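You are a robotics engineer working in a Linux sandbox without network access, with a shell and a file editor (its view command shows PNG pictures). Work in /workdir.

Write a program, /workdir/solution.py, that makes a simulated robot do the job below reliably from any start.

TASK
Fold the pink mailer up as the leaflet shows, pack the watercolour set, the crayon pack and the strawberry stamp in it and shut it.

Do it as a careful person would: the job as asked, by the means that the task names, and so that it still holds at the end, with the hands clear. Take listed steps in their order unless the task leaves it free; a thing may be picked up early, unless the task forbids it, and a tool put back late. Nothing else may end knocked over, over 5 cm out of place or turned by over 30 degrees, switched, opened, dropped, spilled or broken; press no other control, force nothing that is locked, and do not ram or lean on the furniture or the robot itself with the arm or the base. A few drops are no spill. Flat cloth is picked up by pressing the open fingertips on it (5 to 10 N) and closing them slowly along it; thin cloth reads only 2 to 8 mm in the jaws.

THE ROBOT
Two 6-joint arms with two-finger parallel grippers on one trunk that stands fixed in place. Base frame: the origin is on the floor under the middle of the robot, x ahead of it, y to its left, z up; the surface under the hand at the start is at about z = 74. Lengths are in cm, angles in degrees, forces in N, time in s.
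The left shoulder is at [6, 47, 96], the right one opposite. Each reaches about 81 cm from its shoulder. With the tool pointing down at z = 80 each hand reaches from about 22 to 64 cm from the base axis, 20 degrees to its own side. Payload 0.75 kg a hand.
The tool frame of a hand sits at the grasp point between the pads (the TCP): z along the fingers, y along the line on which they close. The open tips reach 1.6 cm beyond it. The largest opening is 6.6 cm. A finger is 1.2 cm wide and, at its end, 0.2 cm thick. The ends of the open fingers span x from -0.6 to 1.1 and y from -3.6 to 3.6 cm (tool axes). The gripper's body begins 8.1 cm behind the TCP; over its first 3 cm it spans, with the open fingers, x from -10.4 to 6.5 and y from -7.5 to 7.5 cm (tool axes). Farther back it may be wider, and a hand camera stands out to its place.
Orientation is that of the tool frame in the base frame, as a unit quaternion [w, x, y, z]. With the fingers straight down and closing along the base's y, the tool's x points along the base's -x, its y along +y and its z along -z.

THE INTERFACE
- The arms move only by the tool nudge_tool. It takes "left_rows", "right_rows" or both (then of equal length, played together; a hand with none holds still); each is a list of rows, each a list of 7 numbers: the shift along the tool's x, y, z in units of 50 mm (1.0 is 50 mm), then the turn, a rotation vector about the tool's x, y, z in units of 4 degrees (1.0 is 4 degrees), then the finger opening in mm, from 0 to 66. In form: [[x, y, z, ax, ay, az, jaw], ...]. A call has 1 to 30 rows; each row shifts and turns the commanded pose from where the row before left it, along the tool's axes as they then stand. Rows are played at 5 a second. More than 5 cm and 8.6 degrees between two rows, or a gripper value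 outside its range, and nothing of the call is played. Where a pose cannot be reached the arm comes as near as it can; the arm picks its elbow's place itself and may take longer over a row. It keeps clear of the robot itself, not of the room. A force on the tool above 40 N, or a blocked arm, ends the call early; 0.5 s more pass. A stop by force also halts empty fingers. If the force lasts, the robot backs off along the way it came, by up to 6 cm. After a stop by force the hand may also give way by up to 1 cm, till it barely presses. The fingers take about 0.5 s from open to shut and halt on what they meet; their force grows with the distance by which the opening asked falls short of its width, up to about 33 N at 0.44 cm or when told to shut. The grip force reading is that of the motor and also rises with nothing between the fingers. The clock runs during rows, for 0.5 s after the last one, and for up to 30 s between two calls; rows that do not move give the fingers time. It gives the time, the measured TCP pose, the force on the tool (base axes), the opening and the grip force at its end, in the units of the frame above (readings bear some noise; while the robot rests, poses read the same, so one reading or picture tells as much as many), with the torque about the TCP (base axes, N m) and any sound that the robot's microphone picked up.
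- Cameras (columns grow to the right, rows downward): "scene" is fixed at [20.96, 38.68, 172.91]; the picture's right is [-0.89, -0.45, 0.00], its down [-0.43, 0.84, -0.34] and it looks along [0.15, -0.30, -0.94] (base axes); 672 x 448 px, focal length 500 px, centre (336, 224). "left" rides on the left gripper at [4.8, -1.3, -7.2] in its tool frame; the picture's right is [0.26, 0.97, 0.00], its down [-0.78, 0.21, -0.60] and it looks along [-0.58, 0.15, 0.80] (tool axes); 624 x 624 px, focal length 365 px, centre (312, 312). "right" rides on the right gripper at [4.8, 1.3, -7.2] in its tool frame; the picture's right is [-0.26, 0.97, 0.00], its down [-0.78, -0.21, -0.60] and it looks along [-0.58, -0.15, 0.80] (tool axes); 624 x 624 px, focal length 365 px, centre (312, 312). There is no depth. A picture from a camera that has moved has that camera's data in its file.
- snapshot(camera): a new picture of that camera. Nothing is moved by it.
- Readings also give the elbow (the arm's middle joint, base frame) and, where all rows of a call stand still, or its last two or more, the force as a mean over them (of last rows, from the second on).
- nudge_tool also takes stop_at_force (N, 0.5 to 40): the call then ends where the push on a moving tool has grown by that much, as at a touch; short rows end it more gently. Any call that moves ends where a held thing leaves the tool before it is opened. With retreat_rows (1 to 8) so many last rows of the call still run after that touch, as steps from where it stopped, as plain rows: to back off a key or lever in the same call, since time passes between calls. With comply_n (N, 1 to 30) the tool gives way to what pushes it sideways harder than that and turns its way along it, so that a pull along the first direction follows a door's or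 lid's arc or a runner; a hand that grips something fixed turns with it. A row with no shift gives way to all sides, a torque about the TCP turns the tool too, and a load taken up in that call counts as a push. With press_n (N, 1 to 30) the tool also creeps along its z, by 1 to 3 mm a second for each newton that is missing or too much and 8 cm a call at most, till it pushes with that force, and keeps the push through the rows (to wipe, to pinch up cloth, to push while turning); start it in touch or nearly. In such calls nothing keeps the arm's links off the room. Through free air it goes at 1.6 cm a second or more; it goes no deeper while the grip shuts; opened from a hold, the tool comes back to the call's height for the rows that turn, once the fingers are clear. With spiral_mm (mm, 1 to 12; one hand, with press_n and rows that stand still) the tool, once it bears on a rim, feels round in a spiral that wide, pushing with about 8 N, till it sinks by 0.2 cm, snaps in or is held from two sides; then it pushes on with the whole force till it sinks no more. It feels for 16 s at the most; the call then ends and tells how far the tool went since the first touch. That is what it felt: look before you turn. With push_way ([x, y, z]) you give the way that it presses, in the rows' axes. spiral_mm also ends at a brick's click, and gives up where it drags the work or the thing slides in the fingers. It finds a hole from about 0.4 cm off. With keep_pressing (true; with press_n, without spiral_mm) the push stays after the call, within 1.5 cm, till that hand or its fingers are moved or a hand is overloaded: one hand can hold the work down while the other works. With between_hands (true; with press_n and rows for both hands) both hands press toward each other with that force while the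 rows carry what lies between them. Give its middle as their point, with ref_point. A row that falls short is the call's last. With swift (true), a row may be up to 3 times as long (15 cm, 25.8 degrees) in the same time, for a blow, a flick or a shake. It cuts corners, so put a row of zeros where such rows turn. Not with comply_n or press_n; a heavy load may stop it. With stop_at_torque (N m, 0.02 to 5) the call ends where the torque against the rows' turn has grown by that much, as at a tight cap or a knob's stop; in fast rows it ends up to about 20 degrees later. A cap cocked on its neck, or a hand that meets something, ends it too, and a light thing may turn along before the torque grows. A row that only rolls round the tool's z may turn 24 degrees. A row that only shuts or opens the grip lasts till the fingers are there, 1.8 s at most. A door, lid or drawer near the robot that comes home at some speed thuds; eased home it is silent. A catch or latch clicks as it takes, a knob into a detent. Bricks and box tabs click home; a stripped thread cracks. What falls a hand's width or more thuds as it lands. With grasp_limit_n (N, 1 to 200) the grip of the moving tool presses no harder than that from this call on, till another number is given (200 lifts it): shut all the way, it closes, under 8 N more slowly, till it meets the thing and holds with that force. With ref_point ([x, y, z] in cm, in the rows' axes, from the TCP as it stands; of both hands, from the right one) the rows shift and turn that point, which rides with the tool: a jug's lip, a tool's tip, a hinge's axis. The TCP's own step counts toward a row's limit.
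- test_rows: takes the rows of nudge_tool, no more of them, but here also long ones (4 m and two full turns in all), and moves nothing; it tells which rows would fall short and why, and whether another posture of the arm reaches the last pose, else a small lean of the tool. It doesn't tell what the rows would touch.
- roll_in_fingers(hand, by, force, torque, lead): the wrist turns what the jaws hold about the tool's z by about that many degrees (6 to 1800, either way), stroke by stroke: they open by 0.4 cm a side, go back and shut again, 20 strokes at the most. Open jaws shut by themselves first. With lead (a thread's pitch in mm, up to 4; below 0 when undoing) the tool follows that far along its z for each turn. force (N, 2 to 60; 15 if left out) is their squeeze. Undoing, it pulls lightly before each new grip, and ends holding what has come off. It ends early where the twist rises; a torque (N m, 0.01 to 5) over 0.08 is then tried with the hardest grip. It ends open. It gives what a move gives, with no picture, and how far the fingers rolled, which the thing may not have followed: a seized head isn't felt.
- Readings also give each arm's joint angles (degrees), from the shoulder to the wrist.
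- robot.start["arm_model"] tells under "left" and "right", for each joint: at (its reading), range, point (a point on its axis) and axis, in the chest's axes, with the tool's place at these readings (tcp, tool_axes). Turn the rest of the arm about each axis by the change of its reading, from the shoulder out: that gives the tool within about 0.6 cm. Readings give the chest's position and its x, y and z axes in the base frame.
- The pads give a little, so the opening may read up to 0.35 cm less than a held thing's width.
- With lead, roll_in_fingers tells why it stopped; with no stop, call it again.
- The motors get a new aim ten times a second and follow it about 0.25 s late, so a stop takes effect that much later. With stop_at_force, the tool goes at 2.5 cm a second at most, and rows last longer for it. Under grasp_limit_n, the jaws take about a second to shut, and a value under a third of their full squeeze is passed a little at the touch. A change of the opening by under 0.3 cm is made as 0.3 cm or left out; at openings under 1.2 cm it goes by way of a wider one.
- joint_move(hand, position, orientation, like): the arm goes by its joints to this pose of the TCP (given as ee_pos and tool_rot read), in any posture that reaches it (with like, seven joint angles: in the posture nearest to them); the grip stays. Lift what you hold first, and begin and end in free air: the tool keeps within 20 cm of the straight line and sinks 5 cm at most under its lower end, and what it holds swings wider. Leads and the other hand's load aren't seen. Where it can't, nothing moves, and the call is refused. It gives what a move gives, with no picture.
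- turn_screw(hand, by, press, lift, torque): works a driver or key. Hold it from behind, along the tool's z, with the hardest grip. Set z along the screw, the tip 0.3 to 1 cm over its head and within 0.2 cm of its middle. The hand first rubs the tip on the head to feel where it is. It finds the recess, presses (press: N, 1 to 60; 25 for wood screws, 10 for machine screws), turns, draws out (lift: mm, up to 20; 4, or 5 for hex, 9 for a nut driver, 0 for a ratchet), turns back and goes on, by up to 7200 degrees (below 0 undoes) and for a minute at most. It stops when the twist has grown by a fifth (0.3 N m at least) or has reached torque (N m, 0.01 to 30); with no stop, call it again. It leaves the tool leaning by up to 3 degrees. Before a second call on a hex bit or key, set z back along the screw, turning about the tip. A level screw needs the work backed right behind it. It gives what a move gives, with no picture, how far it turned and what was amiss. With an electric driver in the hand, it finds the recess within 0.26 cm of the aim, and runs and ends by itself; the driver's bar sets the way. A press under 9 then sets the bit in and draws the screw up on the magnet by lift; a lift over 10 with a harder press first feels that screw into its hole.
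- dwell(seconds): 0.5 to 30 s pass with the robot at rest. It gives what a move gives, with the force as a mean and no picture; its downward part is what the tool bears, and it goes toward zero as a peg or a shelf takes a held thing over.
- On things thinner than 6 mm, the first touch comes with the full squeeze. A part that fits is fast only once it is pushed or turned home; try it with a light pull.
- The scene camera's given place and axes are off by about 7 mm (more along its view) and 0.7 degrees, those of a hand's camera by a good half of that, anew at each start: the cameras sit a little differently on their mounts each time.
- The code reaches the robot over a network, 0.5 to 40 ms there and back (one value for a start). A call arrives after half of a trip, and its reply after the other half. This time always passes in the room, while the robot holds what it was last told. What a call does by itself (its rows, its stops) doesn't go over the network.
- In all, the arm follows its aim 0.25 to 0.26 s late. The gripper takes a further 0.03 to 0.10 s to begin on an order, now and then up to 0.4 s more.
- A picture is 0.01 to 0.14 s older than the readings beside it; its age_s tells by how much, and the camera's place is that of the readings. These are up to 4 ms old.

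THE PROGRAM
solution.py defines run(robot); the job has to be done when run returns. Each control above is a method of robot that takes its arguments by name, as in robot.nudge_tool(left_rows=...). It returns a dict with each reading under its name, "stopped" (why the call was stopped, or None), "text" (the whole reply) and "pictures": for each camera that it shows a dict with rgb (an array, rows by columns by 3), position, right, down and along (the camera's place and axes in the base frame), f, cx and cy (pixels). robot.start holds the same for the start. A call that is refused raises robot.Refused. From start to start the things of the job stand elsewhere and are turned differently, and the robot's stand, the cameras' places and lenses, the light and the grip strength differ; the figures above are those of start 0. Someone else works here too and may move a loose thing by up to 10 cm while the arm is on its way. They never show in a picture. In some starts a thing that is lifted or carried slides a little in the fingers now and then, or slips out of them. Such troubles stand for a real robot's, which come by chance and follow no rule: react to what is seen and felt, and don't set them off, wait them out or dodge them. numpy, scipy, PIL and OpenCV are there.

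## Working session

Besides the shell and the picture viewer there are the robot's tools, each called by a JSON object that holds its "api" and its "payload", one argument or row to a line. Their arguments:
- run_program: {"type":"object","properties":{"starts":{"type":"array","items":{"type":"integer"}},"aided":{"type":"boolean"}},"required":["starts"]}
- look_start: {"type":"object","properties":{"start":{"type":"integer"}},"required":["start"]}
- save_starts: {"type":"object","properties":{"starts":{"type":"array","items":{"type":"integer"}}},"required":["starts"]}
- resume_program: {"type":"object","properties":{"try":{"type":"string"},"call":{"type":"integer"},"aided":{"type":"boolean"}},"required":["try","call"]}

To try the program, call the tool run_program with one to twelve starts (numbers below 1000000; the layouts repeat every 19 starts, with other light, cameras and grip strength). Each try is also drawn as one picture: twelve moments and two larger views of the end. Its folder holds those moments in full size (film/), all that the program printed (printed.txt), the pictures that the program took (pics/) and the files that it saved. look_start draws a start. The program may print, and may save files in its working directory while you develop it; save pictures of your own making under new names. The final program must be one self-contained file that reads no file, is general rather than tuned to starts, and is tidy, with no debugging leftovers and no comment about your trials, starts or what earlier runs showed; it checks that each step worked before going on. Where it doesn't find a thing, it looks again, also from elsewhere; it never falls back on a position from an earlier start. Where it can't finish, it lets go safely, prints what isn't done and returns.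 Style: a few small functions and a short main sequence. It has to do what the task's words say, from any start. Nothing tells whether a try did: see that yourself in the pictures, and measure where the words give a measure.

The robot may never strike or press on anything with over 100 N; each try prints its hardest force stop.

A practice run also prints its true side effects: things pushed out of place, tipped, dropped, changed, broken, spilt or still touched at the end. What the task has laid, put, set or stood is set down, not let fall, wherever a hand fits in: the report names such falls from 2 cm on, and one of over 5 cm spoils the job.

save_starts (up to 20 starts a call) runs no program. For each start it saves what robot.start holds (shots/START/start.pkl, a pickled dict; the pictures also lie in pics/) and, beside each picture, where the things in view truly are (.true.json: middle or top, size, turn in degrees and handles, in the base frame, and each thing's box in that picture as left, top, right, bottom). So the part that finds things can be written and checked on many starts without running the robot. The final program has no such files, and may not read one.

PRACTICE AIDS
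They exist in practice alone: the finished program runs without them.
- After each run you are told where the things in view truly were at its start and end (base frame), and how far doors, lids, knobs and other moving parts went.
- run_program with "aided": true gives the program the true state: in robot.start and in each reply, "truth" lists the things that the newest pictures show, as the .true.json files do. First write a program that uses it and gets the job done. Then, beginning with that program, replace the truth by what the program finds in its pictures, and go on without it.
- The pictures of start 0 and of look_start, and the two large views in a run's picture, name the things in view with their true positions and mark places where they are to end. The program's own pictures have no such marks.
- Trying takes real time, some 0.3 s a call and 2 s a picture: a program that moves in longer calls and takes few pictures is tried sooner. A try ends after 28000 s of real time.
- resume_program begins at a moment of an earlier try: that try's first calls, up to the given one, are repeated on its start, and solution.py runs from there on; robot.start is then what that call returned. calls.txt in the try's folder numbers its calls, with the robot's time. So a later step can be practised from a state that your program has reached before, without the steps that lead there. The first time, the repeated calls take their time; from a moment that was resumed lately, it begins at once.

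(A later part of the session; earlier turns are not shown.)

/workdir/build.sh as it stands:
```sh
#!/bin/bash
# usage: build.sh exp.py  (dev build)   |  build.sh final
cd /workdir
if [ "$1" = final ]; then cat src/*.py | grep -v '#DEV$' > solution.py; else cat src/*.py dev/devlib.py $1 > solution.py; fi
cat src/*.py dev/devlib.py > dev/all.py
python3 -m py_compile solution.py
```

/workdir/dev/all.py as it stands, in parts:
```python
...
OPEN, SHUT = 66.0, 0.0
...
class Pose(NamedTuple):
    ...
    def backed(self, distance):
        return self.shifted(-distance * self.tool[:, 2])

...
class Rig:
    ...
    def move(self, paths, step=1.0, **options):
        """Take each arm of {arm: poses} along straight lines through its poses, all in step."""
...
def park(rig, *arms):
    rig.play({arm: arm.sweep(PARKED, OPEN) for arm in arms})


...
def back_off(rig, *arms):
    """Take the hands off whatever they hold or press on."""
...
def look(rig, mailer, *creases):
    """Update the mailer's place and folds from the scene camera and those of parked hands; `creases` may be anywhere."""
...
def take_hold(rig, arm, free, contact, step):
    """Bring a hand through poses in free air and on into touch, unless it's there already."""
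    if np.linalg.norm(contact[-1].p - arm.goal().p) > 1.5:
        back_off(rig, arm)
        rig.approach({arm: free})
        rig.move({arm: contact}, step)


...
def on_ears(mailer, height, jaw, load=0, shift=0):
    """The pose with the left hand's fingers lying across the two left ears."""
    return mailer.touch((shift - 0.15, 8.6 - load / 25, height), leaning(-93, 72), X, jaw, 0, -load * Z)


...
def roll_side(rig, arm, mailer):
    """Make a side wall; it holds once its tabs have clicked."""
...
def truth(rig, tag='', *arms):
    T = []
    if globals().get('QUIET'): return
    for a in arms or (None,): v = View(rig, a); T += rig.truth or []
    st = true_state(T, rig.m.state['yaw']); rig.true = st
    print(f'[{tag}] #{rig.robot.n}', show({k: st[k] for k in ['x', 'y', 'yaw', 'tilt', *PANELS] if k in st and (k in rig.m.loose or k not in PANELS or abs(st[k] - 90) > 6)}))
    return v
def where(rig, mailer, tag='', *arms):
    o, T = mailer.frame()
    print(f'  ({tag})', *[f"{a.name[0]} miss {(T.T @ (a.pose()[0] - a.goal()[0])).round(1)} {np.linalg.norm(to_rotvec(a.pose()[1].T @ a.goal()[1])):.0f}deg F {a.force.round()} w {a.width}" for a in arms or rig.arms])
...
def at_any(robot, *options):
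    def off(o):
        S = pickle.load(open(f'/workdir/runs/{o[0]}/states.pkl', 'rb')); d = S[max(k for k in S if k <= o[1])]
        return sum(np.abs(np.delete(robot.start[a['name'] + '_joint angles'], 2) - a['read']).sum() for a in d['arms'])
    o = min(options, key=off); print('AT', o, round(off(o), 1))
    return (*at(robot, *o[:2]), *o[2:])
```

```bash
cd /workdir; cat src/f_pack.py src/g_shut.py src/h_main.py
```

```text
# ---------------------------------------------------------------- packing

BOARD = TABLE + 0.9
HANDY = vec(42, -26, 0)  # where the right hand works with the most room
BESIDE = vec(36, -24, TABLE + 9)  # on the way from the board to the mailer


class Hue(NamedTuple):
    middle: float
    spread: float
    strength: float  # the least saturation at the middle
    glow: float = 40  # the least brightness


class Thing(NamedTuple):
    name: str
    size: tuple  # length, width, height
    hue: Hue
    patch: tuple  # size of what shows that hue
    spot: tuple  # u, v and the heading of its length in the mailer
    aside: float = 0  # lowered this far to the left of its spot, it nudges its neighbour along


RED, YELLOW, GREEN, BLUE = Hue(2, 35, 0.55, 105), Hue(58, 26, 0.3), Hue(125, 90, 0.45), Hue(219, 35, 0.55)
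# The things lie close together in the middle, for the lid's wings need the room along the side walls.
THINGS = (Thing("watercolour set", (11, 5, 1.6), BLUE, (11, 5, 1.6), (0, -4.1, 0)),
          Thing("crayon pack", (9.2, 5.4, 1.7), YELLOW, (9.2, 5.4, 1.7), (0, 1, 0), 1.8),
          Thing("strawberry stamp", (4.5, 4.5, 1.8), RED, (2.6, 2.6, 0), (-1.9, 5.8, -90), 1))


def hue_plan(view, hue, middle, reach, scale):
    """Seen from above at the height of `middle`: 1 on what has this hue, 0 on other print, glare and the robot, else below 0."""
    h, s, v = cv2.split(cv2.cvtColor(view.plan(view.rgb, middle[2], middle, reach, scale).astype(np.float32), cv2.COLOR_RGB2HSV))
    own = (s * (1 - np.abs(wrap(h - hue.middle)) / hue.spread) > hue.strength) & (v > hue.glow)
    own = cv2.morphologyEx(own.astype(np.uint8), cv2.MORPH_CLOSE, np.ones((int(0.8 * scale) * 2 + 1,) * 2))
    return np.where(own, 1, np.where((s > 0.7) | (s < 0.12) | (v < 55), 0, -0.5)).astype(np.float32)


def locate(views, thing, guess, reach, headings=range(0, 180, 3), scale=8):
    """Seek a thing round a guess at its top's middle. Gives that point, its heading and how well it matches."""
    rim = 7
    plans = [hue_plan(view, thing.hue, guess, reach + rim, scale) for view in views]
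    box = np.array([(a, b, c) for a in (-0.5, 0.5) for b in (-0.5, 0.5) for c in (0, -1)]) * thing.patch
    best = guess, 0, 0
    for heading in headings:
        match, area = 0, 0
        for view, plan in zip(views, plans):
            rays = guess + box @ rot(Z, heading).T - view.place
            corners = view.place + rays * (guess[2] - view.place[2]) / rays[:, 2:] - guess + rim
            shape = np.zeros((2 * rim * scale + 1,) * 2, np.float32)
            cv2.fillConvexPoly(shape, cv2.convexHull(np.round(corners[:, 1::-1] * scale * 8).astype(np.int32)), 1, shift=3)
            halo = cv2.dilate(shape, np.ones((scale + 1,) * 2)) - shape
            match, area = match + cv2.matchTemplate(plan, shape - 0.5 * halo, cv2.TM_CCORR), area + shape.sum()
        _, score, _, (column, row) = cv2.minMaxLoc(match)
        if score / area > best[2]:
            best = guess + vec(row / scale - reach, column / scale - reach, 0), heading, score / area
    return best


def inside(mailer, point):
    origin, turn = mailer.frame()
    return np.all(np.abs(turn.T @ (point - origin))[:2] < (HALF_DEPTH, HALF_WIDTH))


def find(rig, arm, mailer, thing):
    """Where a thing lies outside the mailer, roughly: the scene camera looks first, then the hand's from several places."""
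    for place in (None, (34, -24), (34, -40), (48, -32), (46, -22)):
        if place:
            rig.approach({arm: [Pose(vec(*place, 104), axes(leaning(0, 25), Y), OPEN)] * 2})
        top, heading, match = locate([View(rig, place and arm)], thing, vec(42, -15, BOARD + thing.size[2]), 40,
                                     range(0, 180, 10), 3)
        print("find", thing.name, top.round(1), heading, round(match, 2))  #DEV
        if match > 0.28 and not inside(mailer, top):
            return top, heading
    raise Trouble(f"the {thing.name} isn't in view")


def inspect(rig, arm, thing, guess, turned):
    """From close by: the middle of the thing's top and its heading."""
    matches = {}
    for height, aside in ((14, -1), (11, 5), (7, 2)):
        rig.approach({arm: [holding(guess + (height - thing.size[2]) * Z + aside * level(turned), turned, OPEN)] * 2})
        view = View(rig, arm)
        matches[view] = locate([view], thing, guess, 4, range(0, 180, 10), 4)[2]
    views = [view for view, match in matches.items() if match >= 0.75 * max(matches.values())]  # without glare
    top, heading, match = locate(views, thing, guess, 4)
    print("inspect", top.round(2), heading, round(match, 2), np.round(list(matches.values()), 2))  #DEV
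    if match < 0.4:
        raise Trouble(f"the {thing.name} isn't where it seemed to be")
    if thing.hue == RED:  # the berry is printed off the middle and askew; its leaves tell how
        berry, leaves = (np.argwhere(hue_plan(views[-1], hue, top, 2.5, 10) > 0.5) / 10 - 2.5 for hue in (RED, GREEN))
        if min(len(berry), len(leaves)) > 30:
            way = leaves.mean(0) - berry.mean(0)
            top, heading = top + vec(*berry.mean(0) + 0.28 * way, 0), np.degrees(np.arctan2(way[1], way[0])) - 109
    beside = top + np.outer((-1, 1), level(heading + 90)) * (thing.size[1] / 2 + 0.9) - thing.size[2] * Z
    red, _, blue = (sample(views[-1].rgb[..., i], views[-1].project(beside)) for i in range(3))
    return vec(*top[:2], (TABLE if np.all(blue > red) else BOARD) + thing.size[2]), heading


def holding(foot, heading, jaw):
    """The upright pose that holds a thing whose underside has its middle at `foot`."""
    return Pose(foot + 1.85 * Z - 0.7 * level(heading), axes(-Z, level(heading - 90)), jaw)


def grasp_heading(arm, thing, top, heading):
    """The best way round for the hand to take a thing, clear of the robot and the mailer; None if there is none."""
    options = []
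    for turned in heading + np.arange(0, 360, 90 if thing.size[0] == thing.size[1] else 180):
        pose = holding(top - thing.size[2] * Z, turned, OPEN)
        if arm.at_ease(pose):
            options.append(((HAND_OUTLINE @ pose.tool[1]).max(), turned))
    return min(options)[1] if options else None


def drag_closer(rig, arm, thing, top, heading):
    """Reach over a thing and draw it, with both fingertips behind it, to where the hand can take it."""
    way = unit((HANDY - top) * (1, 0.3, 0))
    distance = next((d for d in range(15) if grasp_heading(arm, thing, top + way * d, heading) is not None), 15)
    x, y, _ = top - way * (max(np.abs(way @ rot(Z, heading)) @ thing.size / 2, 3) + 2.3)
    short = max(CHEST + 2.2 - x, 0)  # where the robot's front leaves no room behind it, the tips bear on its top
    point = x + short, y, BOARD - TABLE + np.interp(short, (0, 1.2), (0.7, thing.size[2] - 0.45))
    start = Mailer(0, 0, 0).touch(point, -cos(34) * Z - sin(34) * way, Y - way[1] * way, 26)
    end = start.shifted(way * (distance + 3.5))
    rig.approach({arm: [start.backed(12), start.backed(3)]})
    rig.move({arm: [start, end, end.shifted(2 * Z - way), end.backed(12)]}, 0.5)
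    park(rig, arm)


def pick(rig, arm, mailer, thing):
    """Find a thing, take it and lift it. Gives a picture of it in the jaws, or None if it had to be drawn closer first."""
    top, heading = find(rig, arm, mailer, thing)
    turned = grasp_heading(arm, thing, top, heading)
    if turned is not None:
        top, heading = inspect(rig, arm, thing, top, turned)
        turned = grasp_heading(arm, thing, top, heading)
    if turned is None:
        return drag_closer(rig, arm, thing, top, heading)
    grip = holding(top - thing.size[2] * Z, turned, OPEN)
    rig.approach({arm: [grip.shifted(7 * Z), grip.shifted(2.5 * Z)]})
    rig.move({arm: [grip]}, 0.5)
    where(rig, rig.m, "around", arm)  #DEV
    rig.move({arm: [grip._replace(jaw=SHUT)] * 3})
    print("width", arm.width)  #DEV
    if abs(arm.width - thing.size[1]) > 0.5:
        raise Trouble(f"the fingers missed the {thing.name}")
    taken = View(rig, arm)
    rig.move({arm: [grip._replace(jaw=SHUT).shifted(8 * Z)]})
    return taken


def slippage(before, after, thing):
    """How far the print of a held thing has shifted along the tool's x between two pictures."""
    def colours(view, shift):
        p, tool = forward(view.arm.side, view.read + view.arm.offset)
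        x, y = np.mgrid[-2:2:0.1, -1.8:1.8:0.1].reshape(2, -1)
        pixels = view.project(p + np.c_[x + 0.7 + shift, y, np.full_like(x, 1.85 - thing.size[2])] @ tool.T)
        rgb = np.array([sample(view.rgb[..., i], pixels) for i in range(3)])
        return (rgb - rgb.min(0)) / (np.ptp(rgb, axis=0) + 30)

    return min(np.arange(-2, 2.1, 0.1), key=lambda shift: np.abs(colours(after, shift) - colours(before, 0)).mean())


def put(rig, arm, mailer, thing, taken):
    """Set the thing in the jaws down on its spot in the mailer."""
    origin, turn = mailer.frame()
    u, v, heading = thing.spot + vec(0, 0, mailer.state["yaw"])
    slid = 0

    def at(height, jaw=SHUT, aside=0, nearer=0):
        return holding(origin + turn @ vec(u - nearer, v + aside, height) - slid * level(heading), heading, jaw)

    rig.approach({arm: [holding(BESIDE, thing.spot[2], SHUT), at(9, nearer=2), at(8.5, SHUT, thing.aside, 1)]})
    slid = slippage(taken, View(rig, arm), thing)
    print("in hand", round(slid, 2), arm.width)  #DEV
    if arm.width < thing.size[1] - 0.5:
        raise Trouble(f"the {thing.name} has slipped out")
    rig.move({arm: [at(8, SHUT, thing.aside), at(0.7, SHUT, thing.aside), at(0.7), at(CARD - 0.15)]}, 0.5)
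    where(rig, mailer, "down", arm)  #DEV
    height, jaw = arm.pose()[0][2] - at(0).p[2], min(10 * arm.width + 9, OPEN)
    rig.move({arm: [at(height), *[at(height, jaw)] * 3, at(8, jaw), at(9, OPEN, nearer=2)]})


def packed(rig, arm, mailer, thing):
    """Look into the mailer from above: does the thing lie in it?"""
    origin, turn = mailer.frame()
    above = Pose(origin + turn @ vec(-2.5, 0, 14), turn @ axes(leaning(0, 15), -Y), OPEN)
    rig.approach({arm: [above] * 2})
    top, _, match = locate([View(rig, arm)], thing, origin + (CARD + thing.size[2]) * Z, 10, range(0, 180, 6), 5)
    print("packed", (turn.T @ (top - origin)).round(1), round(match, 2)); items(rig, mailer)  #DEV
    rig.move({arm: [above.shifted(vec(-2, -14, 2))]}, 2)
    return match > 0.35 and inside(mailer, top)


def pack(rig, mailer, thing):
    """Move a thing into the mailer, again if need be, till the hand's camera shows it there."""
    arm, carried, done = rig.right, False, False
    for _ in range(8):
        with attempt(rig):
            bring(rig, mailer, FOR_PACKING)
            let_go(rig, *rig.arms)
            taken = pick(rig, arm, mailer, thing)
            if taken:
                carried = True
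                put(rig, arm, mailer, thing, taken)
        with attempt(rig):
            done = carried and packed(rig, arm, mailer, thing)
            park(rig, arm)
        look(rig, mailer)
        if done:
            return
    raise Trouble(f"the {thing.name} can't be packed")


# ---------------------------------------------------------------- shutting

def crease_tuck(rig, arm, mailer, angle=112):
    """Pinch the tuck flap from the side and roll it over."""
    def grip(turned, jaw=SHUT):
        return mailer.but({"tuck": turned}).pinch("tuck", (29.1, 8.3 * arm.side), level(-100 * arm.side), Z * arm.side, jaw)

    start, rest = mailer.state["tuck"], 0.52 * angle
    bear_down(rig, rig.other(arm), mailer)
    rig.approach({arm: [grip(start, 50).backed(12), grip(start, 50).backed(5)]})
    rig.move({arm: [grip(start, 50), *[grip(start)] * 3]})
    rig.move({arm: [grip(turned) for turned in np.linspace(start, angle, 9)]})
    rig.wait(2)
    rig.move({arm: [grip(turned) for turned in np.linspace(angle, rest, 4)] + [grip(rest, 40), grip(rest, 40).backed(10)]})
    mailer.state["tuck"] = rest


def fold_wing(rig, arm, mailer, angle=168):
    """Push a wing round with the front finger till the jaws squeeze it against the lid."""
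    s = arm.side

    def push(turned, off=0.15):
        turn, shift = mailer.but({**dict.fromkeys(PLACE, 0), ("wing", s): turned}).placements()["wing", s]
        point = shift + turn @ vec(18.8, 14 * s, -off * (turned < 140)) - TABLE * Z
        return mailer.touch(point, leaning(-90 * s, 78), -X * s, np.interp(turned, (110, 180), (OPEN, 5)), s)

    start = np.clip(mailer.state["wing", s] - 10, 0, 70)
    bear_down(rig, rig.other(arm), mailer)
    rig.approach({arm: [push(start, 2).backed(12), push(start, 2).backed(4)]})
    rig.move({arm: [push(start, 2)] + [push(turned) for turned in np.linspace(start, angle, 14)]}, 0.7)
    rig.wait(4)
    rig.move({arm: [push(turned) for turned in np.linspace(angle, 80, 7)] + [push(80).backed(10)]})
    mailer.state["wing", s] = 92


def close_lid(rig, arm, mailer):
    """Squeeze the corner of lid and tuck flap from the side, lead the flap in behind the front wall and press the lid home."""
    s, inward = arm.side, -arm.side * mailer.frame()[1][:, 1]

    def corner(lid, tuck, off=0.0, load=0.0):
        placed = mailer.but({"lid": lid, "tuck": tuck}).placements()
        on_flap, apex, on_lid = (placed[name][1] + placed[name][0] @ vec(u, 7.3 * s, 0)
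                                 for name, u in (("tuck", 29.5), ("lid", 26.15), ("lid", 22.8)))
        into = unit(on_flap + on_lid - 2 * apex)
        tool = axes(cos(23) * inward + sin(23) * into, (on_flap - on_lid) * s)
        return Pose((on_flap + on_lid) / 2 - off * into - tool @ vec(-0.35, 0, 1.6), tool,
                    min(10 * np.linalg.norm(on_flap - on_lid), OPEN), -load * Z)

    def on_top(height, load=0):
        return mailer.touch((-2.5, 7.3 * s, height), leaning(-90 * s, 58), -X * s, OPEN, -s, (0, 0, -load))

    lid, tuck = mailer.state["lid"], mailer.state["tuck"]
    let_go(rig, rig.other(arm))
    rig.approach({arm: [corner(lid, tuck, 2).backed(8), corner(lid, tuck, 1.5)]})
    rig.move({arm: [corner(lid, tuck), corner(lid, 80, 0, 1.5), corner(lid + 3, 100, 0, 3), corner(lid + 8, 113, 0, 3)]}, 0.4)
    truth(rig, "wrapped", None); where(rig, mailer, rig.reply.get("right_finger_force"), arm)  #DEV
    rig.move({arm: [corner(angle, 113, 0, 2.5) for angle in np.linspace(lid + 8, 50, 6)]}, 0.6)
    truth(rig, "over", None); where(rig, mailer, rig.reply.get("right_finger_force"), arm)  #DEV
    rig.move({arm: [corner(angle, 115, 0, 2.5)._replace(jaw=27) for angle in (50, 50, 50, 60, 72)]}, 0.5, grasp_limit_n=6)
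    truth(rig, "in", None); where(rig, mailer, "", arm)  #DEV
    rig.move({arm: [on_top(9.2, 1.5)]}, 0.4, grasp_limit_n=200)
    truth(rig, "taken", None); where(rig, mailer, "", arm)  #DEV
    rig.move({arm: [on_top(7.1, 2), on_top(7, 7)]}, 0.4)
    rig.wait(8)
    truth(rig, "pressed", None); where(rig, mailer, "", arm)  #DEV
    rig.move({arm: [on_top(7.3), on_top(10), on_top(16).backed(8)]})
    mailer.state.update(lid=90, tuck=90)


# ---------------------------------------------------------------- the job

EAR_IN = 62
# Places (x, y, yaw) of the mailer at which both hands reach what they need.
FOR_WING, FOR_WALLS, FOR_RIGHT, FOR_LEFT = (28.5, 12.5, -6), (41, 12.5, -1), (35, 11.5, -6), (42, 0.5, 15)
FOR_PACKING, FOR_LID = (32, 0, 25), (39, 0, 0)

# Where, with which hand, what to do, and how far which creases have to stay folded after it.
FOLDING = (
    (FOR_WING, "left", pry_wing, {("wing", 1): 38}),
    (FOR_WING, "left", start_back_wall, {"back": 28}),
    (FOR_WALLS, "left", pry_front_wall, {"front": 12}),
    (FOR_WALLS, "left", push_front_wall, {"front": 74}),
    (FOR_WALLS, "left", swing_back_wall, {"back": 70}),
    (FOR_WALLS, "left", turn_ears, {("front ear", 1): EAR_IN, ("back ear", 1): EAR_IN}),
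    (FOR_WALLS, "right", turn_ears, {("front ear", -1): EAR_IN, ("back ear", -1): EAR_IN}),
    (FOR_RIGHT, "right", kink_flap, {("inner", -1): 11}),
    (FOR_RIGHT, "right", lift_flap, {("outer", -1): 18}),
    (FOR_RIGHT, "right", roll_side, {("outer", -1): 80, ("inner", -1): 80, ("tabs", -1): 2}),
    (FOR_LEFT, "left", kink_flap, {("inner", 1): 11}),
    (FOR_LEFT, "left", lift_flap, {("outer", 1): 18}),
    (FOR_LEFT, "left", roll_side, {("outer", 1): 80, ("inner", 1): 80, ("tabs", 1): 2}))
SHUTTING = (
    (FOR_LID, "left", fold_wing, {("wing", 1): 84}),
    (FOR_LID, "right", crease_tuck, {"tuck": 45}),
    (FOR_LID, "right", fold_wing, {("wing", -1): 84}),
    (FOR_LID, "right", close_lid, {"lid": 84}))


def fold(rig, mailer, place, hand, action, wanted):
    """Do one step of the leaflet, again if need be, till the cameras show that it holds."""
    arm = getattr(rig, hand)
    rig.left.vigour = rig.right.vigour = 1.0
    for tries in range(5):
        if all(mailer.state[name] >= angle for name, angle in wanted.items()):
            return
        if tries == 4:
            raise Trouble(f"{action.__name__.replace('_', ' ')} with the {hand} hand doesn't work")
        with attempt(rig):
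            bring(rig, mailer, place)
            back_off(rig, arm)
            action(rig, arm, mailer)
            park(rig, arm)
        look(rig, mailer, *wanted)


def run(robot):
    rig, left_to_do = Rig(robot), "folding, packing and shutting"
    try:
        mailer = get_ready(rig)
        for step in FOLDING:
            fold(rig, mailer, *step)
        left_to_do = "packing and shutting"
        for thing in THINGS:
            pack(rig, mailer, thing)
        left_to_do = "shutting"
        for step in SHUTTING:
            fold(rig, mailer, *step)
        print("The mailer is folded, packed and shut.")
    except (Trouble, robot.Refused) as trouble:
        print(f"Not done: {left_to_do}, because {trouble}")
    with suppress(Trouble, robot.Refused):
        let_go(rig, *rig.arms)
```

```bash
cd /workdir; cat dev/devlib.py; for i in 32 43 44 45 46; do echo "--- e$i"; cat dev/e$i.py; done
```

```text
import pickle, os, sys, time
np.set_printoptions(precision=2, suppress=True, linewidth=200)
class Counted:
    def __init__(self, robot, n=0):
        self._r, self.n, self.start, self.Refused = robot, n, robot.start, robot.Refused
    def __getattr__(self, name):
        f = getattr(self._r, name)
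        def g(**k):
            self.n += 1
            return f(**k)
        return g
def checkpoint(tag, rig, mailer, **extra):
    d = dict(arms=[dict(a.__dict__) for a in rig.arms], rig={k: v for k, v in rig.__dict__.items() if k not in ('robot', 'left', 'right', 'arms', 'views', 'reply', 'm')}, mailer=dict(mailer.__dict__), n=rig.robot.n, extra=extra)
    pickle.dump(d, open(f'ck_{tag}.pkl', 'wb')); print('CHECKPOINT', tag, 'call', rig.robot.n)
def restore(robot, path):
    d = pickle.load(open(path, 'rb'))
    rig = Rig.__new__(Rig); rig.clicks = 0; rig.__dict__.update(d['rig']); rig.robot = Counted(robot, d['n']) if robot else None
    rig.arms = []
    for a in d['arms']:
        arm = Arm.__new__(Arm); arm.push = np.zeros(3); arm.vigour = 1.0; arm.__dict__.update(a); rig.arms.append(arm)
    rig.left, rig.right = rig.arms
    m = Mailer(0, 0, 0); m.__dict__.update(d['mailer']); m.state = {('tabs', 1): 0, ('tabs', -1): 0, **m.state}
    return rig, m
def overlay(view, mailer, name=None):
    im = view.rgb.copy()
    for o in mailer.outlines():
        o = in_front(o, view)
        if len(o) > 2: cv2.polylines(im, [np.round(np.clip(view.project(o), -3e3, 3e3) * 8).astype(np.int32)], True, (0, 255, 0), 1, cv2.LINE_AA, 3)
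    if name: cv2.imwrite(name, im[..., ::-1])
    return im
def dump_views(name, views, mailer):
    pickle.dump(([dict({k: v for k, v in v.__dict__.items() if k not in ('rig', 'arm')}, armname=v.arm.name if v.arm else None) for v in views], dict(mailer.state)), open(name, 'wb'))
def load_views(name, rig):
    ds, st = pickle.load(open(name, 'rb')); out = []
    for d in ds:
        v = View.__new__(View); v.__dict__.update(d); v.rig = rig; v.arm = getattr(rig, d['armname']) if d['armname'] else None; out.append(v)
    m = Mailer(0, 0, 0); m.state.update(st)
    return out, m
def short(n):
    w = n.replace('pink mailer', '').split()
    return ''.join(x[0] for x in w).upper() if len(w) > 1 else (w[0] if w else 'box')
KEYS = {'front ear': 'front ear', 'back ear': 'back ear', 'lid wing': 'wing', 'outer wall': 'outer', 'wall top': 'top', 'inner wall': 'inner'}
def true_state(T, yaw0):
    st = {}; axis = {}; piv = {}; cen = {}
    for t in T:
        if t['name'] == 'pink mailer': st.update(x=t['centre'][0], y=t['centre'][1], yaw=wrap(t['yaw'] + 90), tilt=t['tilt'])
        if 'now' in t and t['name'].startswith('pink'):
            w = t['name'].replace('pink mailer ', '').split(); s = {'left': 1, 'right': -1}.get(w[0])
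            key = (KEYS[' '.join(w[1:])], s) if s else {'front wall': 'front', 'back wall': 'back', 'lid': 'lid'}.get(' '.join(w), 'tuck')
            st[key] = t['now']; axis[key] = np.array(t['axis']) * (s or 1); piv[key] = np.array(t['pivot']); cen[key] = np.array(t['centre'])
    Tm = rot(Z, st.get('yaw', yaw0))
    def elev(name):
        for s in (1, -1):
            if (name, s) in axis: a = Tm.T @ axis[name, s]; return np.degrees(np.arctan2(a[2], a[0]))
    if 'back' not in st and elev('back ear') is not None: st['back'] = elev('back ear')
    if 'front' not in st and elev('front ear') is not None: st['front'] = -elev('front ear')
    if 'lid' not in st and 'back' in st and elev('wing') is not None: st['lid'] = wrap(elev('wing') - st['back'])
    for s in (1, -1):
        for k in ('top', 'inner'):
            if (k, s) in piv and ('outer', s) not in st and k == 'top' and 'x' in st:
                a = Tm.T @ (piv[k, s] - (st['x'], st['y'], 74.15)); st['outer', s] = np.degrees(np.arctan2(a[2], a[1] * s - 10.83))
    return st
def show(st):
    n = lambda k: k if isinstance(k, str) else 'LR'[k[1] < 0] + ''.join(w[0] for w in k[0].split())
    return ' '.join(f"{n(k)}={v:.{1 if k in ('x', 'y') else 0}f}" for k, v in st.items() if abs(v) > 2.5 or k in ('x', 'y', 'yaw'))
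def truth(rig, tag='', *arms):
    T = []
    if globals().get('QUIET'): return
    for a in arms or (None,): v = View(rig, a); T += rig.truth or []
    st = true_state(T, rig.m.state['yaw']); rig.true = st
    print(f'[{tag}] #{rig.robot.n}', show({k: st[k] for k in ['x', 'y', 'yaw', 'tilt', *PANELS] if k in st and (k in rig.m.loose or k not in PANELS or abs(st[k] - 90) > 6)}))
    return v
def where(rig, mailer, tag='', *arms):
    o, T = mailer.frame()
    print(f'  ({tag})', *[f"{a.name[0]} miss {(T.T @ (a.pose()[0] - a.goal()[0])).round(1)} {np.linalg.norm(to_rotvec(a.pose()[1].T @ a.goal()[1])):.0f}deg F {a.force.round()} w {a.width}" for a in arms or rig.arms])
def tipat(arm, m, finger=0):
    o, T = m.frame(); p, R = arm.pose()
    return T.T @ (p + R @ vec(0.25, finger * arm.width / 2, 1.6) - o)
def relook(rig, m, tag='', arms=(None,), extra={}):
    v = truth(rig, tag, *arms[::-1])
    m.state.update({k: x for k, x in rig.true.items() if k != 'tilt'})
    e = fit_mailer([v], m, {'x': 1, 'y': 1, 'yaw': 3, **extra}, (12, 8, 4))
    print('    fit', len(e), np.median(np.abs(e)).round(2), np.round([m.state[k] for k in ('x', 'y', 'yaw', *extra)], 2))
    return v
STATES = {}
def _state(rig):
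    import copy
    return copy.deepcopy(dict(arms=[dict(a.__dict__) for a in rig.arms], rig={k: v for k, v in rig.__dict__.items() if k not in ('robot', 'left', 'right', 'arms', 'views', 'reply', 'm', 'truth')}, mailer=dict(rig.m.__dict__), n=rig.robot.n))
def _save(rig):
    if getattr(rig, 'm', None) is not None and hasattr(rig.robot, 'n'):
        STATES[rig.robot.n] = _state(rig); pickle.dump(STATES, open('states.pkl', 'wb'))
_play = Rig.play
def _play2(self, tracks, **o):
    _save(self); r = _play(self, tracks, **o); _save(self); return r
Rig.play = _play2
def at(robot, name, n):
    """state of try `name` after call n"""
    S = pickle.load(open(f'/workdir/runs/{name}/states.pkl', 'rb'))
    k = max(k for k in S if k <= n); d = S[k]; d['n'] = n; print('resumed from state', k, 'at call', n)
    pickle.dump(d, open('/tmp/_ck.pkl', 'wb'))
    rig, m = restore(robot, '/tmp/_ck.pkl'); STATES.update({j: s for j, s in S.items() if j < k})
    return rig, m
_restore = restore
def restore(robot, path):
    rig, m = _restore(robot, path); rig.m = m; return rig, m

_update = Rig.update
def _update2(self, reply):
    _update(self, reply)
    for l in reply['text'].split('\n'):
        if any(w in l for w in ('sound', 'click', 'heard', 'thud', 'microphone')): print('  SOUND', self.robot.n if hasattr(self.robot, 'n') else '', l[:150])
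Rig.update = _update2
def record(rig, m, views, creases):
    rig_prior[:] = [dict(m.state), creases, time.process_time()]
rig_prior = []
def report(rig, m, views, errors, creases):
    st = true_state([t for v in views for t in v.truth or []], m.state['yaw']); rig.true = st; rig.truth = [t for v in views for t in v.truth or []]
    n = lambda k: k if isinstance(k, str) else 'LR'[k[1] < 0] + ''.join(w[0] for w in k[0].split())
    keys = [k for k in ('x', 'y', 'yaw', *PANELS) if k in PLACE or k in m.loose and (abs(m.state[k]) > 6 or abs(st.get(k, 0)) > 6 or k in rig_prior[1]) or k not in m.loose and abs(st.get(k, m.state[k]) - m.state[k]) > 6]
    def one(k):
        d = 1 if k in ('x', 'y') else 0
        off = k in st and abs(st[k] - m.state[k]) > (0.45 if d else 1.5 if k == 'yaw' else 5)
        return f"{n(k)}={m.state[k]:.{d}f}" + (f"(!{st[k]:.{d}f})" if off else '')
    print(f"[look] #{rig.robot.n} t={rig.reply['time_s']:.0f}", *map(one, keys), f"e={np.mean(np.abs(errors) < 2):.2f}", *(['TILT', st['tilt']] if st.get('tilt', 0) > 2 else []))
    with open('looks.pkl', 'ab') as f:
        pickle.dump(([dict({k: v for k, v in v.__dict__.items() if k not in ('rig', 'arm', 'truth', 'rgb')}, png=cv2.imencode('.png', v.rgb)[1], armname=v.arm.name if v.arm else None) for v in views], rig_prior[0], rig_prior[1], st, rig.robot.n), f)
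    _save(rig)
def failed(rig, e):
    import traceback; print('   at', [f'{f.name}:{f.lineno}' for f in traceback.extract_tb(e.__traceback__)][1:-1], rig.robot.n)
    if 'DRY' in globals(): raise e
    truth(rig, 'trouble')
def items(rig, m):
    o, T = m.frame()
    for t in {t['name']: t for t in rig.truth or []}.values():
        if t['name'] in [x.name for x in THINGS]: print('   ', t['name'], (T.T @ (t['centre'] - o)).round(1), wrap(t['yaw'] - m.state['yaw'], 180).round(), t['tilt'])
def steps(rig, m, first=0, last=99):
    todo = [(fold, x) for x in FOLDING] + [(pack, (x,)) for x in THINGS] + [(fold, x) for x in SHUTTING]
    for i, (f, args) in list(enumerate(todo))[first:last]:
        print('==', i, args[0].name if f is pack else args[2].__name__, 'from call', rig.robot.n); _save(rig)
        try: f(rig, m, *args)
        except Exception as e:
            if 'DRY' in globals(): raise
            import traceback; print('FAILED', repr(e), [f'{f.name}:{f.lineno}' for f in traceback.extract_tb(e.__traceback__)], rig.robot.n); return truth(rig, 'failed')
    let_go(rig, *rig.arms); print('END')

_print = print
def print(*a, **k):
    if 'file' in k or 'DRY' in globals(): return _print(*a, **k)
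    with open('log.txt', 'a') as f: _print(*a, **k, file=f)
def at_any(robot, *options):
    def off(o):
        S = pickle.load(open(f'/workdir/runs/{o[0]}/states.pkl', 'rb')); d = S[max(k for k in S if k <= o[1])]
        return sum(np.abs(np.delete(robot.start[a['name'] + '_joint angles'], 2) - a['read']).sum() for a in d['arms'])
    o = min(options, key=off); print('AT', o, round(off(o), 1))
    return (*at(robot, *o[:2]), *o[2:])
--- e32
def run(robot):
    if 'DRY' in globals():
        rig, m = restore(robot, '/workdir/runs/017_start5/ck_ready.pkl')
        park(rig, *rig.arms); NOTES.clear()
    else:
        rig = Rig(Counted(robot)); m = rig.m = get_ready(rig)
    steps(rig, m)
_T = {'w': (52.5, -29.1, -86), 'c': (43.7, -30, -81), 's': (59, -28.2, -79)}
_seat = seat_tabs
class _V:
    def __init__(s, *a): pass
def _find(rig, arm, m, th): x, y, h = _T[th.name[0]]; return vec(x, y, 76.5), h
DRY_STUBS = dict(View=_V, find=_find, inspect=lambda rig, arm, th, top, t: _find(None, None, None, th), locate=lambda v, th, g, *a: (g, 0, 1), slippage=lambda *a: 0, items=lambda *a: None, seat_tabs=lambda rig, *a: (_seat(rig, *a), setattr(rig, 'clicks', rig.clicks + 2)))
DRY_LOOK = {('wing', 1): [22, 48], 'back': [44, 79], 'front': [17, 85]}
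--- e43
VERBOSE=True
def run(robot):
    rig, m = at_any(robot, ('090_start27', 214), ('086_start14', 254))[:2]
    steps(rig, m, 9, 10)
--- e44
def run(robot):
    rig, m = at_any(robot, ('093_start54', 240), ('093_start52', 229), ('093_start53', 213))[:2]
    arm = rig.left
    back_off(rig, arm)
    rig.approach({arm: [on_ears(m, 13, OPEN).backed(5), on_ears(m, 8, OPEN)]})
    truth(rig, 'above', None, arm); where(rig, m, '', arm)
    for point in (6.8, OPEN), (6.5, OPEN, 3), (6.2, 48, 5), (5.8, 32, 7), (5.5, 22, 6):
        rig.move({arm: [on_ears(m, *point)]}, 0.3)
        truth(rig, str(point), None, arm); where(rig, m, '', arm)
--- e45
_move = Rig.move
def _move2(self, paths, step=1.0, **o):
    n = len(next(iter(paths.values())))
    for i in range(0, n, 2):
        _move(self, {a: p[i:i + 2] for a, p in paths.items()}, step, **o)
        truth(self, f'{[a.name for a in paths]} {i + 2}/{n}')
def run(robot):
    rig, m = at(robot, '093_start55', 144)
    Rig.move = _move2
    truth(rig, 'start')
    turn_ears(rig, rig.left, m)
--- e46
PLAN = dict(spot=(18.3, 13.2), marks=[(146, 0), (150, 0), (153, 0)], bend=-24)
def run(robot):
    rig, mailer = at(robot, '093_start55', 125)
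    arm = rig.left
    truth(rig, 'start')
    start, wing, lid = mailer.state["back"], max(mailer.state["wing", 1], 14), mailer.state["lid"]
    def grip(back, jaw=SHUT, lead=0, bend=None):
        swung = mailer.but({"back": back, "lid": np.interp(back, (start, start + 55), (lid, 0)), ("wing", 1): np.interp(back, (start, 100, 135), (wing, 0, PLAN['bend'])) if bend is None else bend})
        pose = swung.pinch(("wing", 1), PLAN['spot'], -Y, Z, jaw)
        pose = pose._replace(tool=rot(mailer.frame()[1][:, 1], lead) @ pose.tool)
        if back > 130: print(round(back), 'lowest', (pose.p + HAND_OUTLINE @ pose.tool.T)[:, 2].min().round(1), arm.joints(pose.p, pose.tool))
        return pose
    hold(rig, rig.right, mailer, (4.5, -19))
    rig.approach({arm: [grip(start, 40).backed(10), grip(start, 40).backed(4)]})
    rig.move({arm: [grip(start, 40), *[grip(start)] * 3]})
    rig.move({arm: [grip(back, SHUT, -4) for back in np.linspace(start, 140, 20)[1:]]}, 0.8)
    for angle, lead in PLAN['marks']:
        rig.move({arm: [grip(angle, SHUT, lead)]}, 0.5)
        truth(rig, f'{angle} {lead}', None, rig.right); where(rig, mailer, '', arm)
    rig.wait(6)
    truth(rig, 'waited', None, rig.right)
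    rest = 90
    rig.move({arm: [grip(back) for back in np.linspace(angle, 100, 6)]})
    rig.move({arm: [grip(rest, bend=0), grip(rest, 45, bend=0), grip(rest, 45, bend=0).backed(8)]})
    truth(rig, 'rest'); rig.wait(20); truth(rig, 'rest')
```

```bash
cd /workdir; cat > dev/e47.py <<'EOF'
VERBOSE=True
def hold_ears(rig, mailer):
    arm = rig.left
    first = (6.8, OPEN, 0, -0.2), (6.5, OPEN, 3, -0.2), (6.2, 48, 4, -0.4), (5.9, 32, 4, -0.6)
    take_hold(rig, arm, [on_ears(mailer, 13, OPEN).backed(5), on_ears(mailer, 8.2, OPEN)], [on_ears(mailer, *p) for p in first], 0.3)
    truth(rig, 'first', None, arm); where(rig, mailer, '', arm)
    rig.move({arm: [on_ears(mailer, 8, 32, 0, -0.6), on_ears(mailer, 8, 56, 0, 1.5)]}, 0.6)
    truth(rig, 'lifted', None, arm); where(rig, mailer, '', arm)
    for p in (6.8, 56, 2, 1.5), (6.4, 44, 4, 1.2), (6.1, 32, 6, 1), (5.8, 24, 7, 0.9):
        rig.move({arm: [on_ears(mailer, *p)]}, 0.3)
        truth(rig, str(p), None, arm); where(rig, mailer, '', arm)
def run(robot):
    rig, m = at_any(robot, ('093_start54', 240), ('093_start52', 229), ('093_start53', 213))[:2]
    back_off(rig, rig.right)
    roll_side(rig, rig.right, m)
    park(rig, rig.right); look(rig, m)
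EOF
./build.sh dev/e47.py
```

```text
(no output)
```

{"api": "resume_program", "payload": {
  "try": "093_start54",
  "call": 240,
  "aided": true
}}

```text
start 54: the program crashed; ended at 716 s after 29 calls; force stops 1, the hardest at 40 N; side effects: prize left back ear is still touched; prize right inner is still touched; picture: runs/099_start54/film.png
truly, at the start (base frame, cm): pink mailer middle [29.3, 2.2, 74.2], turned -76.0 degrees; watercolour set middle [35.6, -26.6, 75.7], turned -94.0 degrees; pink mailer inside top [29.7, 2.3, 74.3], turned -76.0 degrees; crayon pack middle [26.8, -26.2, 75.8], turned -89.0 degrees; strawberry stamp middle [44.4, -27.0, 75.8], turned -87.0 degrees; prize board middle [35.6, -26.6, 74.5], turned -92.0 degrees; pink mailer right inner wall middle [34.5, -18.8, 74.1], turned to -0.0 degrees (shut 90.0, open 0.0); pink mailer front wall middle [19.6, -0.1, 74.1], turned to 0.0 degrees (shut 90.0, open 0.0); pink mailer right outer wall middle [32.7, -11.6, 74.2], turned to 0.0 degrees (shut 90.0, open 0.0); pink mailer back wall middle [39.1, 4.6, 74.2], turned to -0.0 degrees (shut 90.0, open 0.0); pink mailer right front ear middle [22.9, -13.2, 74.1], turned to -0.0 degrees (shut 90.0, open 0.0); pink mailer right wall top middle [33.6, -15.2, 74.2], turned to -0.0 degrees (shut 90.0, open 0.0); pink mailer right back ear middle [42.2, -8.5, 74.2], turned to -0.0 degrees (shut 90.0, open 0.0); pink mailer left outer wall middle [26.0, 16.1, 74.2], turned to -0.0 degrees (shut 90.0, open 0.0); pink mailer left front ear middle [16.5, 13.0, 74.1], turned to 0.0 degrees (shut 90.0, open 0.0); pink mailer left back ear middle [35.8, 17.7, 74.2], turned to 0.0 degrees (shut 90.0, open 0.0)
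truly, at the end (base frame, cm): pink mailer middle [35.4, 14.2, 74.3], turned -95.0 degrees; watercolour set middle [35.1, -26.2, 75.7], turned -95.0 degrees; crayon pack middle [26.4, -25.9, 75.7], turned -89.0 degrees; strawberry stamp middle [43.9, -26.6, 75.8], turned -88.0 degrees; pink mailer right inner wall middle [34.0, -1.0, 84.0], turned to 20.6 degrees (shut 90.0, open 0.0); pink mailer left back ear middle [40.0, 24.9, 77.3], turned to 79.8 degrees (shut 90.0, open 0.0); pink mailer right wall top middle [34.1, -0.4, 80.4], turned to 4.2 degrees (shut 90.0, open 0.0); pink mailer left front ear middle [32.5, 25.4, 77.6], turned to 82.8 degrees (shut 90.0, open 0.0); pink mailer left lid wing middle [42.2, 26.0, 87.5], turned to -2.1 degrees (shut 90.0, open 0.0); pink mailer right outer wall middle [34.3, 1.6, 77.3], turned to 57.0 degrees (shut 90.0, open 0.0); pink mailer left outer wall middle [36.7, 28.4, 74.2], turned to 0.7 degrees (shut 90.0, open 0.0); pink mailer right front ear middle [30.6, 3.9, 77.8], turned to 85.4 degrees (shut 90.0, open 0.0); pink mailer back wall middle [41.9, 13.6, 77.7], turned to 91.9 degrees (shut 90.0, open 0.0); pink mailer right lid wing middle [39.9, 1.6, 87.7], turned to 0.6 degrees (shut 90.0, open 0.0); pink mailer lid middle [41.1, 13.8, 87.5], turned to 4.7 degrees (shut 90.0, open 0.0); pink mailer right back ear middle [38.0, 3.4, 77.5], turned to 88.7 degrees (shut 90.0, open 0.0)
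truly, parts that move: pink mailer right inner wall turns from 90 (shut) to 0 (open) degrees: -0 at the start, -0 to 22 on the way, 20.6 at the end; pink mailer front wall turns from 90 (shut) to 0 (open) degrees: 0 at the start, 0 to 91.2 on the way, 88.4 at the end; pink mailer right outer wall turns from 90 (shut) to 0 (open) degrees: 0 at the start, 0 to 57.1 on the way, 57 at the end; pink mailer back wall turns from 90 (shut) to 0 (open) degrees: -0 at the start, -0 to 92 on the way, 91.9 at the end; pink mailer right front ear turns from 90 (shut) to 0 (open) degrees: -0 at the start, -0 to 87.5 on the way, 85.4 at the end; pink mailer right wall top turns from 90 (shut) to 0 (open) degrees: -0 at the start, -0 to 4.7 on the way, 4.2 at the end; pink mailer right back ear turns from 90 (shut) to 0 (open) degrees: -0 at the start, -0 to 88.7 on the way, 88.7 at the end; pink mailer left outer wall turns from 90 (shut) to 0 (open) degrees: -0 at the start, -0 to 1.2 on the way, 0.7 at the end
Traceback (most recent call last):
  File "solution.py", line 1590, in run
    roll_side(rig, rig.right, m)
    ~~~~~~~~~^^^^^^^^^^^^^^^^^^^
  File "solution.py", line 1066, in roll_side
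    roll_over(rig, arm, mailer)
    ~~~~~~~~~^^^^^^^^^^^^^^^^^^
  File "solution.py", line 1045, in roll_over
    rig.move({arm: poses((13, 9.6, 26, 66), (10.3, 9.7, 26, 66), (8.8, 9.2, 24, 60), (7.8, 8, 20, 50))}, 0.5)
    ~~~~~~~~^^^^^^^^^^^^^^^^^^^^^^^^^^^^^^^^^^^^^^^^^^^^^^^^^^^^^^^^^^^^^^^^^^^^^^^^^^^^^^^^^^^^^^^^^^^^^^^^^
  File "solution.py", line 283, in move
    self.play(tracks, **options)
    ~~~~~~~~~^^^^^^^^^^^^^^^^^^^
  File "solution.py", line 1514, in _play2
    _save(self); r = _play(self, tracks, **o); _save(self); return r
                     ~~~~~^^^^^^^^^^^^^^^^^^^
  File "solution.py", line 262, in play
    raise Trouble(stop)
<run_path>.Trouble: stopped in row 12 (right hand): the force on the tool passed its limit at 40 N (the readings are from after the stop); the commanded pose is now the measured one
```

{"api": "resume_program", "payload": {
  "try": "093_start52",
  "call": 229,
  "aided": true
}}

```text
start 52: the program crashed; ended at 686 s after 29 calls; force stops 1, the hardest at 40 N; side effects: prize left back ear is still touched; prize right inner is still touched; picture: runs/100_start52/film.png
truly, at the start (base frame, cm): pink mailer middle [29.1, 3.0, 74.1], turned -109.0 degrees; watercolour set middle [39.3, -29.3, 75.7], turned -90.0 degrees; pink mailer inside top [29.5, 2.9, 74.3], turned -109.0 degrees; crayon pack middle [30.5, -29.6, 75.7], turned -85.0 degrees; strawberry stamp middle [48.1, -29.0, 75.8], turned -83.0 degrees; pink mailer back wall middle [38.6, -0.3, 74.1], turned to -0.0 degrees (shut 90.0, open 0.0); prize board middle [39.3, -29.3, 74.4], turned -88.0 degrees; pink mailer left back ear middle [43.0, 12.5, 74.1], turned to 0.0 degrees (shut 90.0, open 0.0); pink mailer lid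 middle [47.9, -3.6, 74.1], turned to 0.0 degrees (shut 90.0, open 0.0); pink mailer left outer wall middle [33.8, 16.4, 74.1], turned to 0.0 degrees (shut 90.0, open 0.0); pink mailer right back ear middle [34.0, -13.0, 74.1], turned to 0.0 degrees (shut 90.0, open 0.0); pink mailer front wall middle [19.7, 6.3, 74.1], turned to 0.0 degrees (shut 90.0, open 0.0); pink mailer right outer wall middle [24.4, -10.4, 74.1], turned to 0.0 degrees (shut 90.0, open 0.0); pink mailer left lid wing middle [52.1, 7.9, 74.1], turned to 0.0 degrees (shut 90.0, open 0.0); pink mailer left wall top middle [35.1, 20.0, 74.1], turned to 0.0 degrees (shut 90.0, open 0.0); pink mailer right lid wing middle [44.0, -15.2, 74.1], turned to 0.0 degrees (shut 90.0, open 0.0)
truly, at the end (base frame, cm): pink mailer middle [35.4, 13.8, 74.2], turned -96.0 degrees; watercolour set middle [39.3, -29.3, 75.7], turned -90.0 degrees; pink mailer inside top [35.8, 13.7, 74.3], turned -96.0 degrees; crayon pack middle [30.5, -29.6, 75.7], turned -85.0 degrees; strawberry stamp middle [48.1, -29.0, 75.8], turned -83.0 degrees; pink mailer right inner wall middle [33.8, -1.5, 83.8], turned to 24.6 degrees (shut 90.0, open 0.0); pink mailer left back ear middle [40.0, 24.2, 77.3], turned to 83.8 degrees (shut 90.0, open 0.0); pink mailer right wall top middle [33.9, -1.0, 80.1], turned to 3.7 degrees (shut 90.0, open 0.0); pink mailer left front ear middle [32.5, 24.8, 77.7], turned to 86.2 degrees (shut 90.0, open 0.0); pink mailer left lid wing middle [42.0, 25.5, 87.5], turned to -3.9 degrees (shut 90.0, open 0.0); pink mailer right outer wall middle [34.1, 1.1, 77.0], turned to 55.2 degrees (shut 90.0, open 0.0); pink mailer left outer wall middle [36.8, 28.0, 74.2], turned to 0.5 degrees (shut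 90.0, open 0.0); pink mailer back wall middle [41.9, 13.1, 77.6], turned to 92.0 degrees (shut 90.0, open 0.0); pink mailer right lid wing middle [39.3, 1.1, 87.5], turned to 0.5 degrees (shut 90.0, open 0.0); pink mailer right front ear middle [30.4, 3.4, 77.8], turned to 83.9 degrees (shut 90.0, open 0.0); pink mailer lid middle [40.6, 13.3, 87.4], turned to 8.5 degrees (shut 90.0, open 0.0)
truly, parts that move: pink mailer back wall turns from 90 (shut) to 0 (open) degrees: -0 at the start, -0 to 92 on the way, 92 at the end; pink mailer left back ear turns from 90 (shut) to 0 (open) degrees: 0 at the start, 0 to 83.8 on the way, 83.8 at the end; pink mailer lid turns from 90 (shut) to 0 (open) degrees: 0 at the start, 0 to 8.8 on the way, 8.5 at the end; pink mailer left outer wall turns from 90 (shut) to 0 (open) degrees: 0 at the start, 0 to 1.3 on the way, 0.5 at the end; pink mailer right back ear turns from 90 (shut) to 0 (open) degrees: 0 at the start, 0 to 88.1 on the way, 88.1 at the end; pink mailer front wall turns from 90 (shut) to 0 (open) degrees: 0 at the start, 0 to 86.7 on the way, 85.7 at the end; pink mailer right outer wall turns from 90 (shut) to 0 (open) degrees: 0 at the start, 0 to 55.2 on the way, 55.2 at the end; pink mailer left lid wing turns from 90 (shut) to 0 (open) degrees: 0 at the start, -7 to 0 on the way, -3.9 at the end
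Traceback (most recent call last):
  File "solution.py", line 1590, in run
    roll_side(rig, rig.right, m)
    ~~~~~~~~~^^^^^^^^^^^^^^^^^^^
  File "solution.py", line 1066, in roll_side
    roll_over(rig, arm, mailer)
    ~~~~~~~~~^^^^^^^^^^^^^^^^^^
  File "solution.py", line 1045, in roll_over
    rig.move({arm: poses((13, 9.6, 26, 66), (10.3, 9.7, 26, 66), (8.8, 9.2, 24, 60), (7.8, 8, 20, 50))}, 0.5)
    ~~~~~~~~^^^^^^^^^^^^^^^^^^^^^^^^^^^^^^^^^^^^^^^^^^^^^^^^^^^^^^^^^^^^^^^^^^^^^^^^^^^^^^^^^^^^^^^^^^^^^^^^^
  File "solution.py", line 283, in move
    self.play(tracks, **options)
    ~~~~~~~~~^^^^^^^^^^^^^^^^^^^
  File "solution.py", line 1514, in _play2
    _save(self); r = _play(self, tracks, **o); _save(self); return r
                     ~~~~~^^^^^^^^^^^^^^^^^^^
  File "solution.py", line 262, in play
    raise Trouble(stop)
<run_path>.Trouble: stopped in row 11 (right hand): the force on the tool passed its limit at 40 N (the readings are from after the stop); the commanded pose is now the measured one
```

```bash
cd /workdir; for d in $(ls -d runs/* | tail -2); do echo "## $d"; cat $d/log.txt | cut -c1-220; done
```

```text
## runs/099_start54
AT ('093_start54', 240) 0.3
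resumed from state 240 at call 240
[first] #246 x=34.9 y=11.9 yaw=-5 front=91 back=77 lid=4 Lfe=85 Lbe=78 Lw=-3 Rfe=88
  () l miss [0.2 0.1 0.3] 1deg F [ 8.  3. 15.] w 3.09
[lifted] #249 x=34.4 y=11.9 yaw=-5 front=89 back=77 lid=4 Lfe=83 Lbe=78 Lw=-3 Rbe=82
  () l miss [-0.3 -0.1 -0.2] 0deg F [-8. -0.  5.] w 5.63
[(6.8, 56, 2, 1.5)] #252 x=34.4 y=11.9 yaw=-5 front=89 back=76 lid=4 Lfe=83 Lbe=78 Lw=-3 Rbe=82
  () l miss [-0.1 -0.  -0. ] 1deg F [-10.   4.  13.] w 5.58
[(6.4, 44, 4, 1.2)] #255 x=34.7 y=11.9 yaw=-5 front=88 back=89 lid=4 Lfe=83 Lbe=78 Lw=-3 Rbe=85
  () l miss [-0.4 -0.  -0.2] 1deg F [ 1.  2. 12.] w 4.32
[(6.1, 32, 6, 1)] #258 x=34.6 y=11.9 yaw=-5 front=88 back=92 lid=5 Lfe=83 Lbe=78 Lw=-3 Rbe=88
  () l miss [-0.2 -0.   0. ] 2deg F [ 4.  2. 18.] w 3.18
[(5.8, 24, 7, 0.9)] #261 x=34.4 y=11.9 yaw=-5 front=88 back=92 lid=5 Lfe=83 Lbe=78 Lw=-3 Rbe=88
  () l miss [-0.   0.   0.3] 2deg F [ 3.  2. 24.] w 2.47
[held] #262 x=34.4 y=11.9 yaw=-5 front=88 back=92 lid=5 Lfe=83 Lbe=78 Lw=-3 Rbe=88
  () l miss [-0.   0.   0.3] 2deg F [ 3.  2. 24.] w 2.47 r miss [ 0.1 -0.   0.6] 1deg F [ 5.  1. -2.] w 6.6
[up] #266 x=34.4 y=11.9 yaw=-5 front=87 back=92 lid=5 Lfe=83 Lbe=79 Lw=-3 Rfe=86 Ro=57 Rt=3 Ri=19
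  () l miss [0.  0.  0.3] 2deg F [ 2.  1. 23.] w 2.48 r miss [ 0.  -0.  -0.1] 1deg F [ -8. -12.   2.] w 6.56
STOP stopped in row 12 (right hand): the force on the tool passed its limit at 40 N (the readin [-1.2  2.7  0.5] [ 5.2  6.  -0.4]
  aligned left [-0.1 -0.1 -0. ] 715.5 None
  aligned right [ 0. -0. -0.] 716.2 None
## runs/100_start52
AT ('093_start52', 229) 0.1
resumed from state 229 at call 229
[first] #235 x=35.1 y=11.5 yaw=-5 front=87 back=81 lid=9 Lfe=90 Lbe=80 Lw=-3 Rfe=83
  () l miss [ 0.5 -0.   0.3] 1deg F [11. -0. 16.] w 3.08
[lifted] #238 x=34.5 y=11.6 yaw=-6 front=86 back=79 lid=9 Lfe=86 Lbe=79 Lw=-3 Rbe=81
  () l miss [-0.   0.1 -0.1] 1deg F [-8. -0.  6.] w 5.6
[(6.8, 56, 2, 1.5)] #241 x=34.5 y=11.6 yaw=-6 front=86 back=79 lid=9 Lfe=86 Lbe=80 Lw=-3 Rbe=81
  () l miss [ 0.   0.1 -0.1] 1deg F [-9.  2. 10.] w 5.58
[(6.4, 44, 4, 1.2)] #244 x=34.5 y=11.6 yaw=-5 front=86 back=85 lid=9 Lfe=86 Lbe=80 Lw=-3 Rbe=81
  () l miss [0.  0.1 0.1] 2deg F [ 0.  3. 17.] w 4.38
[(6.1, 32, 6, 1)] #247 x=34.5 y=11.6 yaw=-5 front=86 back=92 lid=8 Lfe=86 Lbe=81 Lw=-7 Rbe=88
  () l miss [0.1 0.2 0.1] 2deg F [ 2.  6. 19.] w 3.15
[(5.8, 24, 7, 0.9)] #250 x=34.4 y=11.6 yaw=-5 front=86 back=92 lid=8 Lfe=86 Lbe=81 Lw=-6 Rbe=88
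  () l miss [0.3 0.1 0.4] 2deg F [ 0.  5. 24.] w 2.48
[held] #251 x=34.4 y=11.6 yaw=-5 front=86 back=92 lid=8 Lfe=86 Lbe=81 Lw=-6 Rbe=88
  () l miss [0.3 0.1 0.4] 2deg F [ 0.  5. 24.] w 2.48 r miss [ 0.2 -0.1  0.7] 1deg F [ 2.  1. -3.] w 6.6
[up] #255 x=34.3 y=11.6 yaw=-5 front=85 back=92 lid=8 Lfe=86 Lbe=82 Lw=-6 Rfe=84 Ro=55 Rt=4 Ri=24
  () l miss [0.4 0.1 0.4] 2deg F [-0.  4. 25.] w 2.45 r miss [ 0.1  0.2 -0.1] 0deg F [-5. -8.  4.] w 6.58
STOP stopped in row 11 (right hand): the force on the tool passed its limit at 40 N (the readin [2.4 2.2 0. ] [ 5.8  7.3 -0.8]
  aligned left [-0.1 -0.1  0. ] 684.9 None
  aligned right [ 0.  -0.1 -0. ] 685.6 None
```

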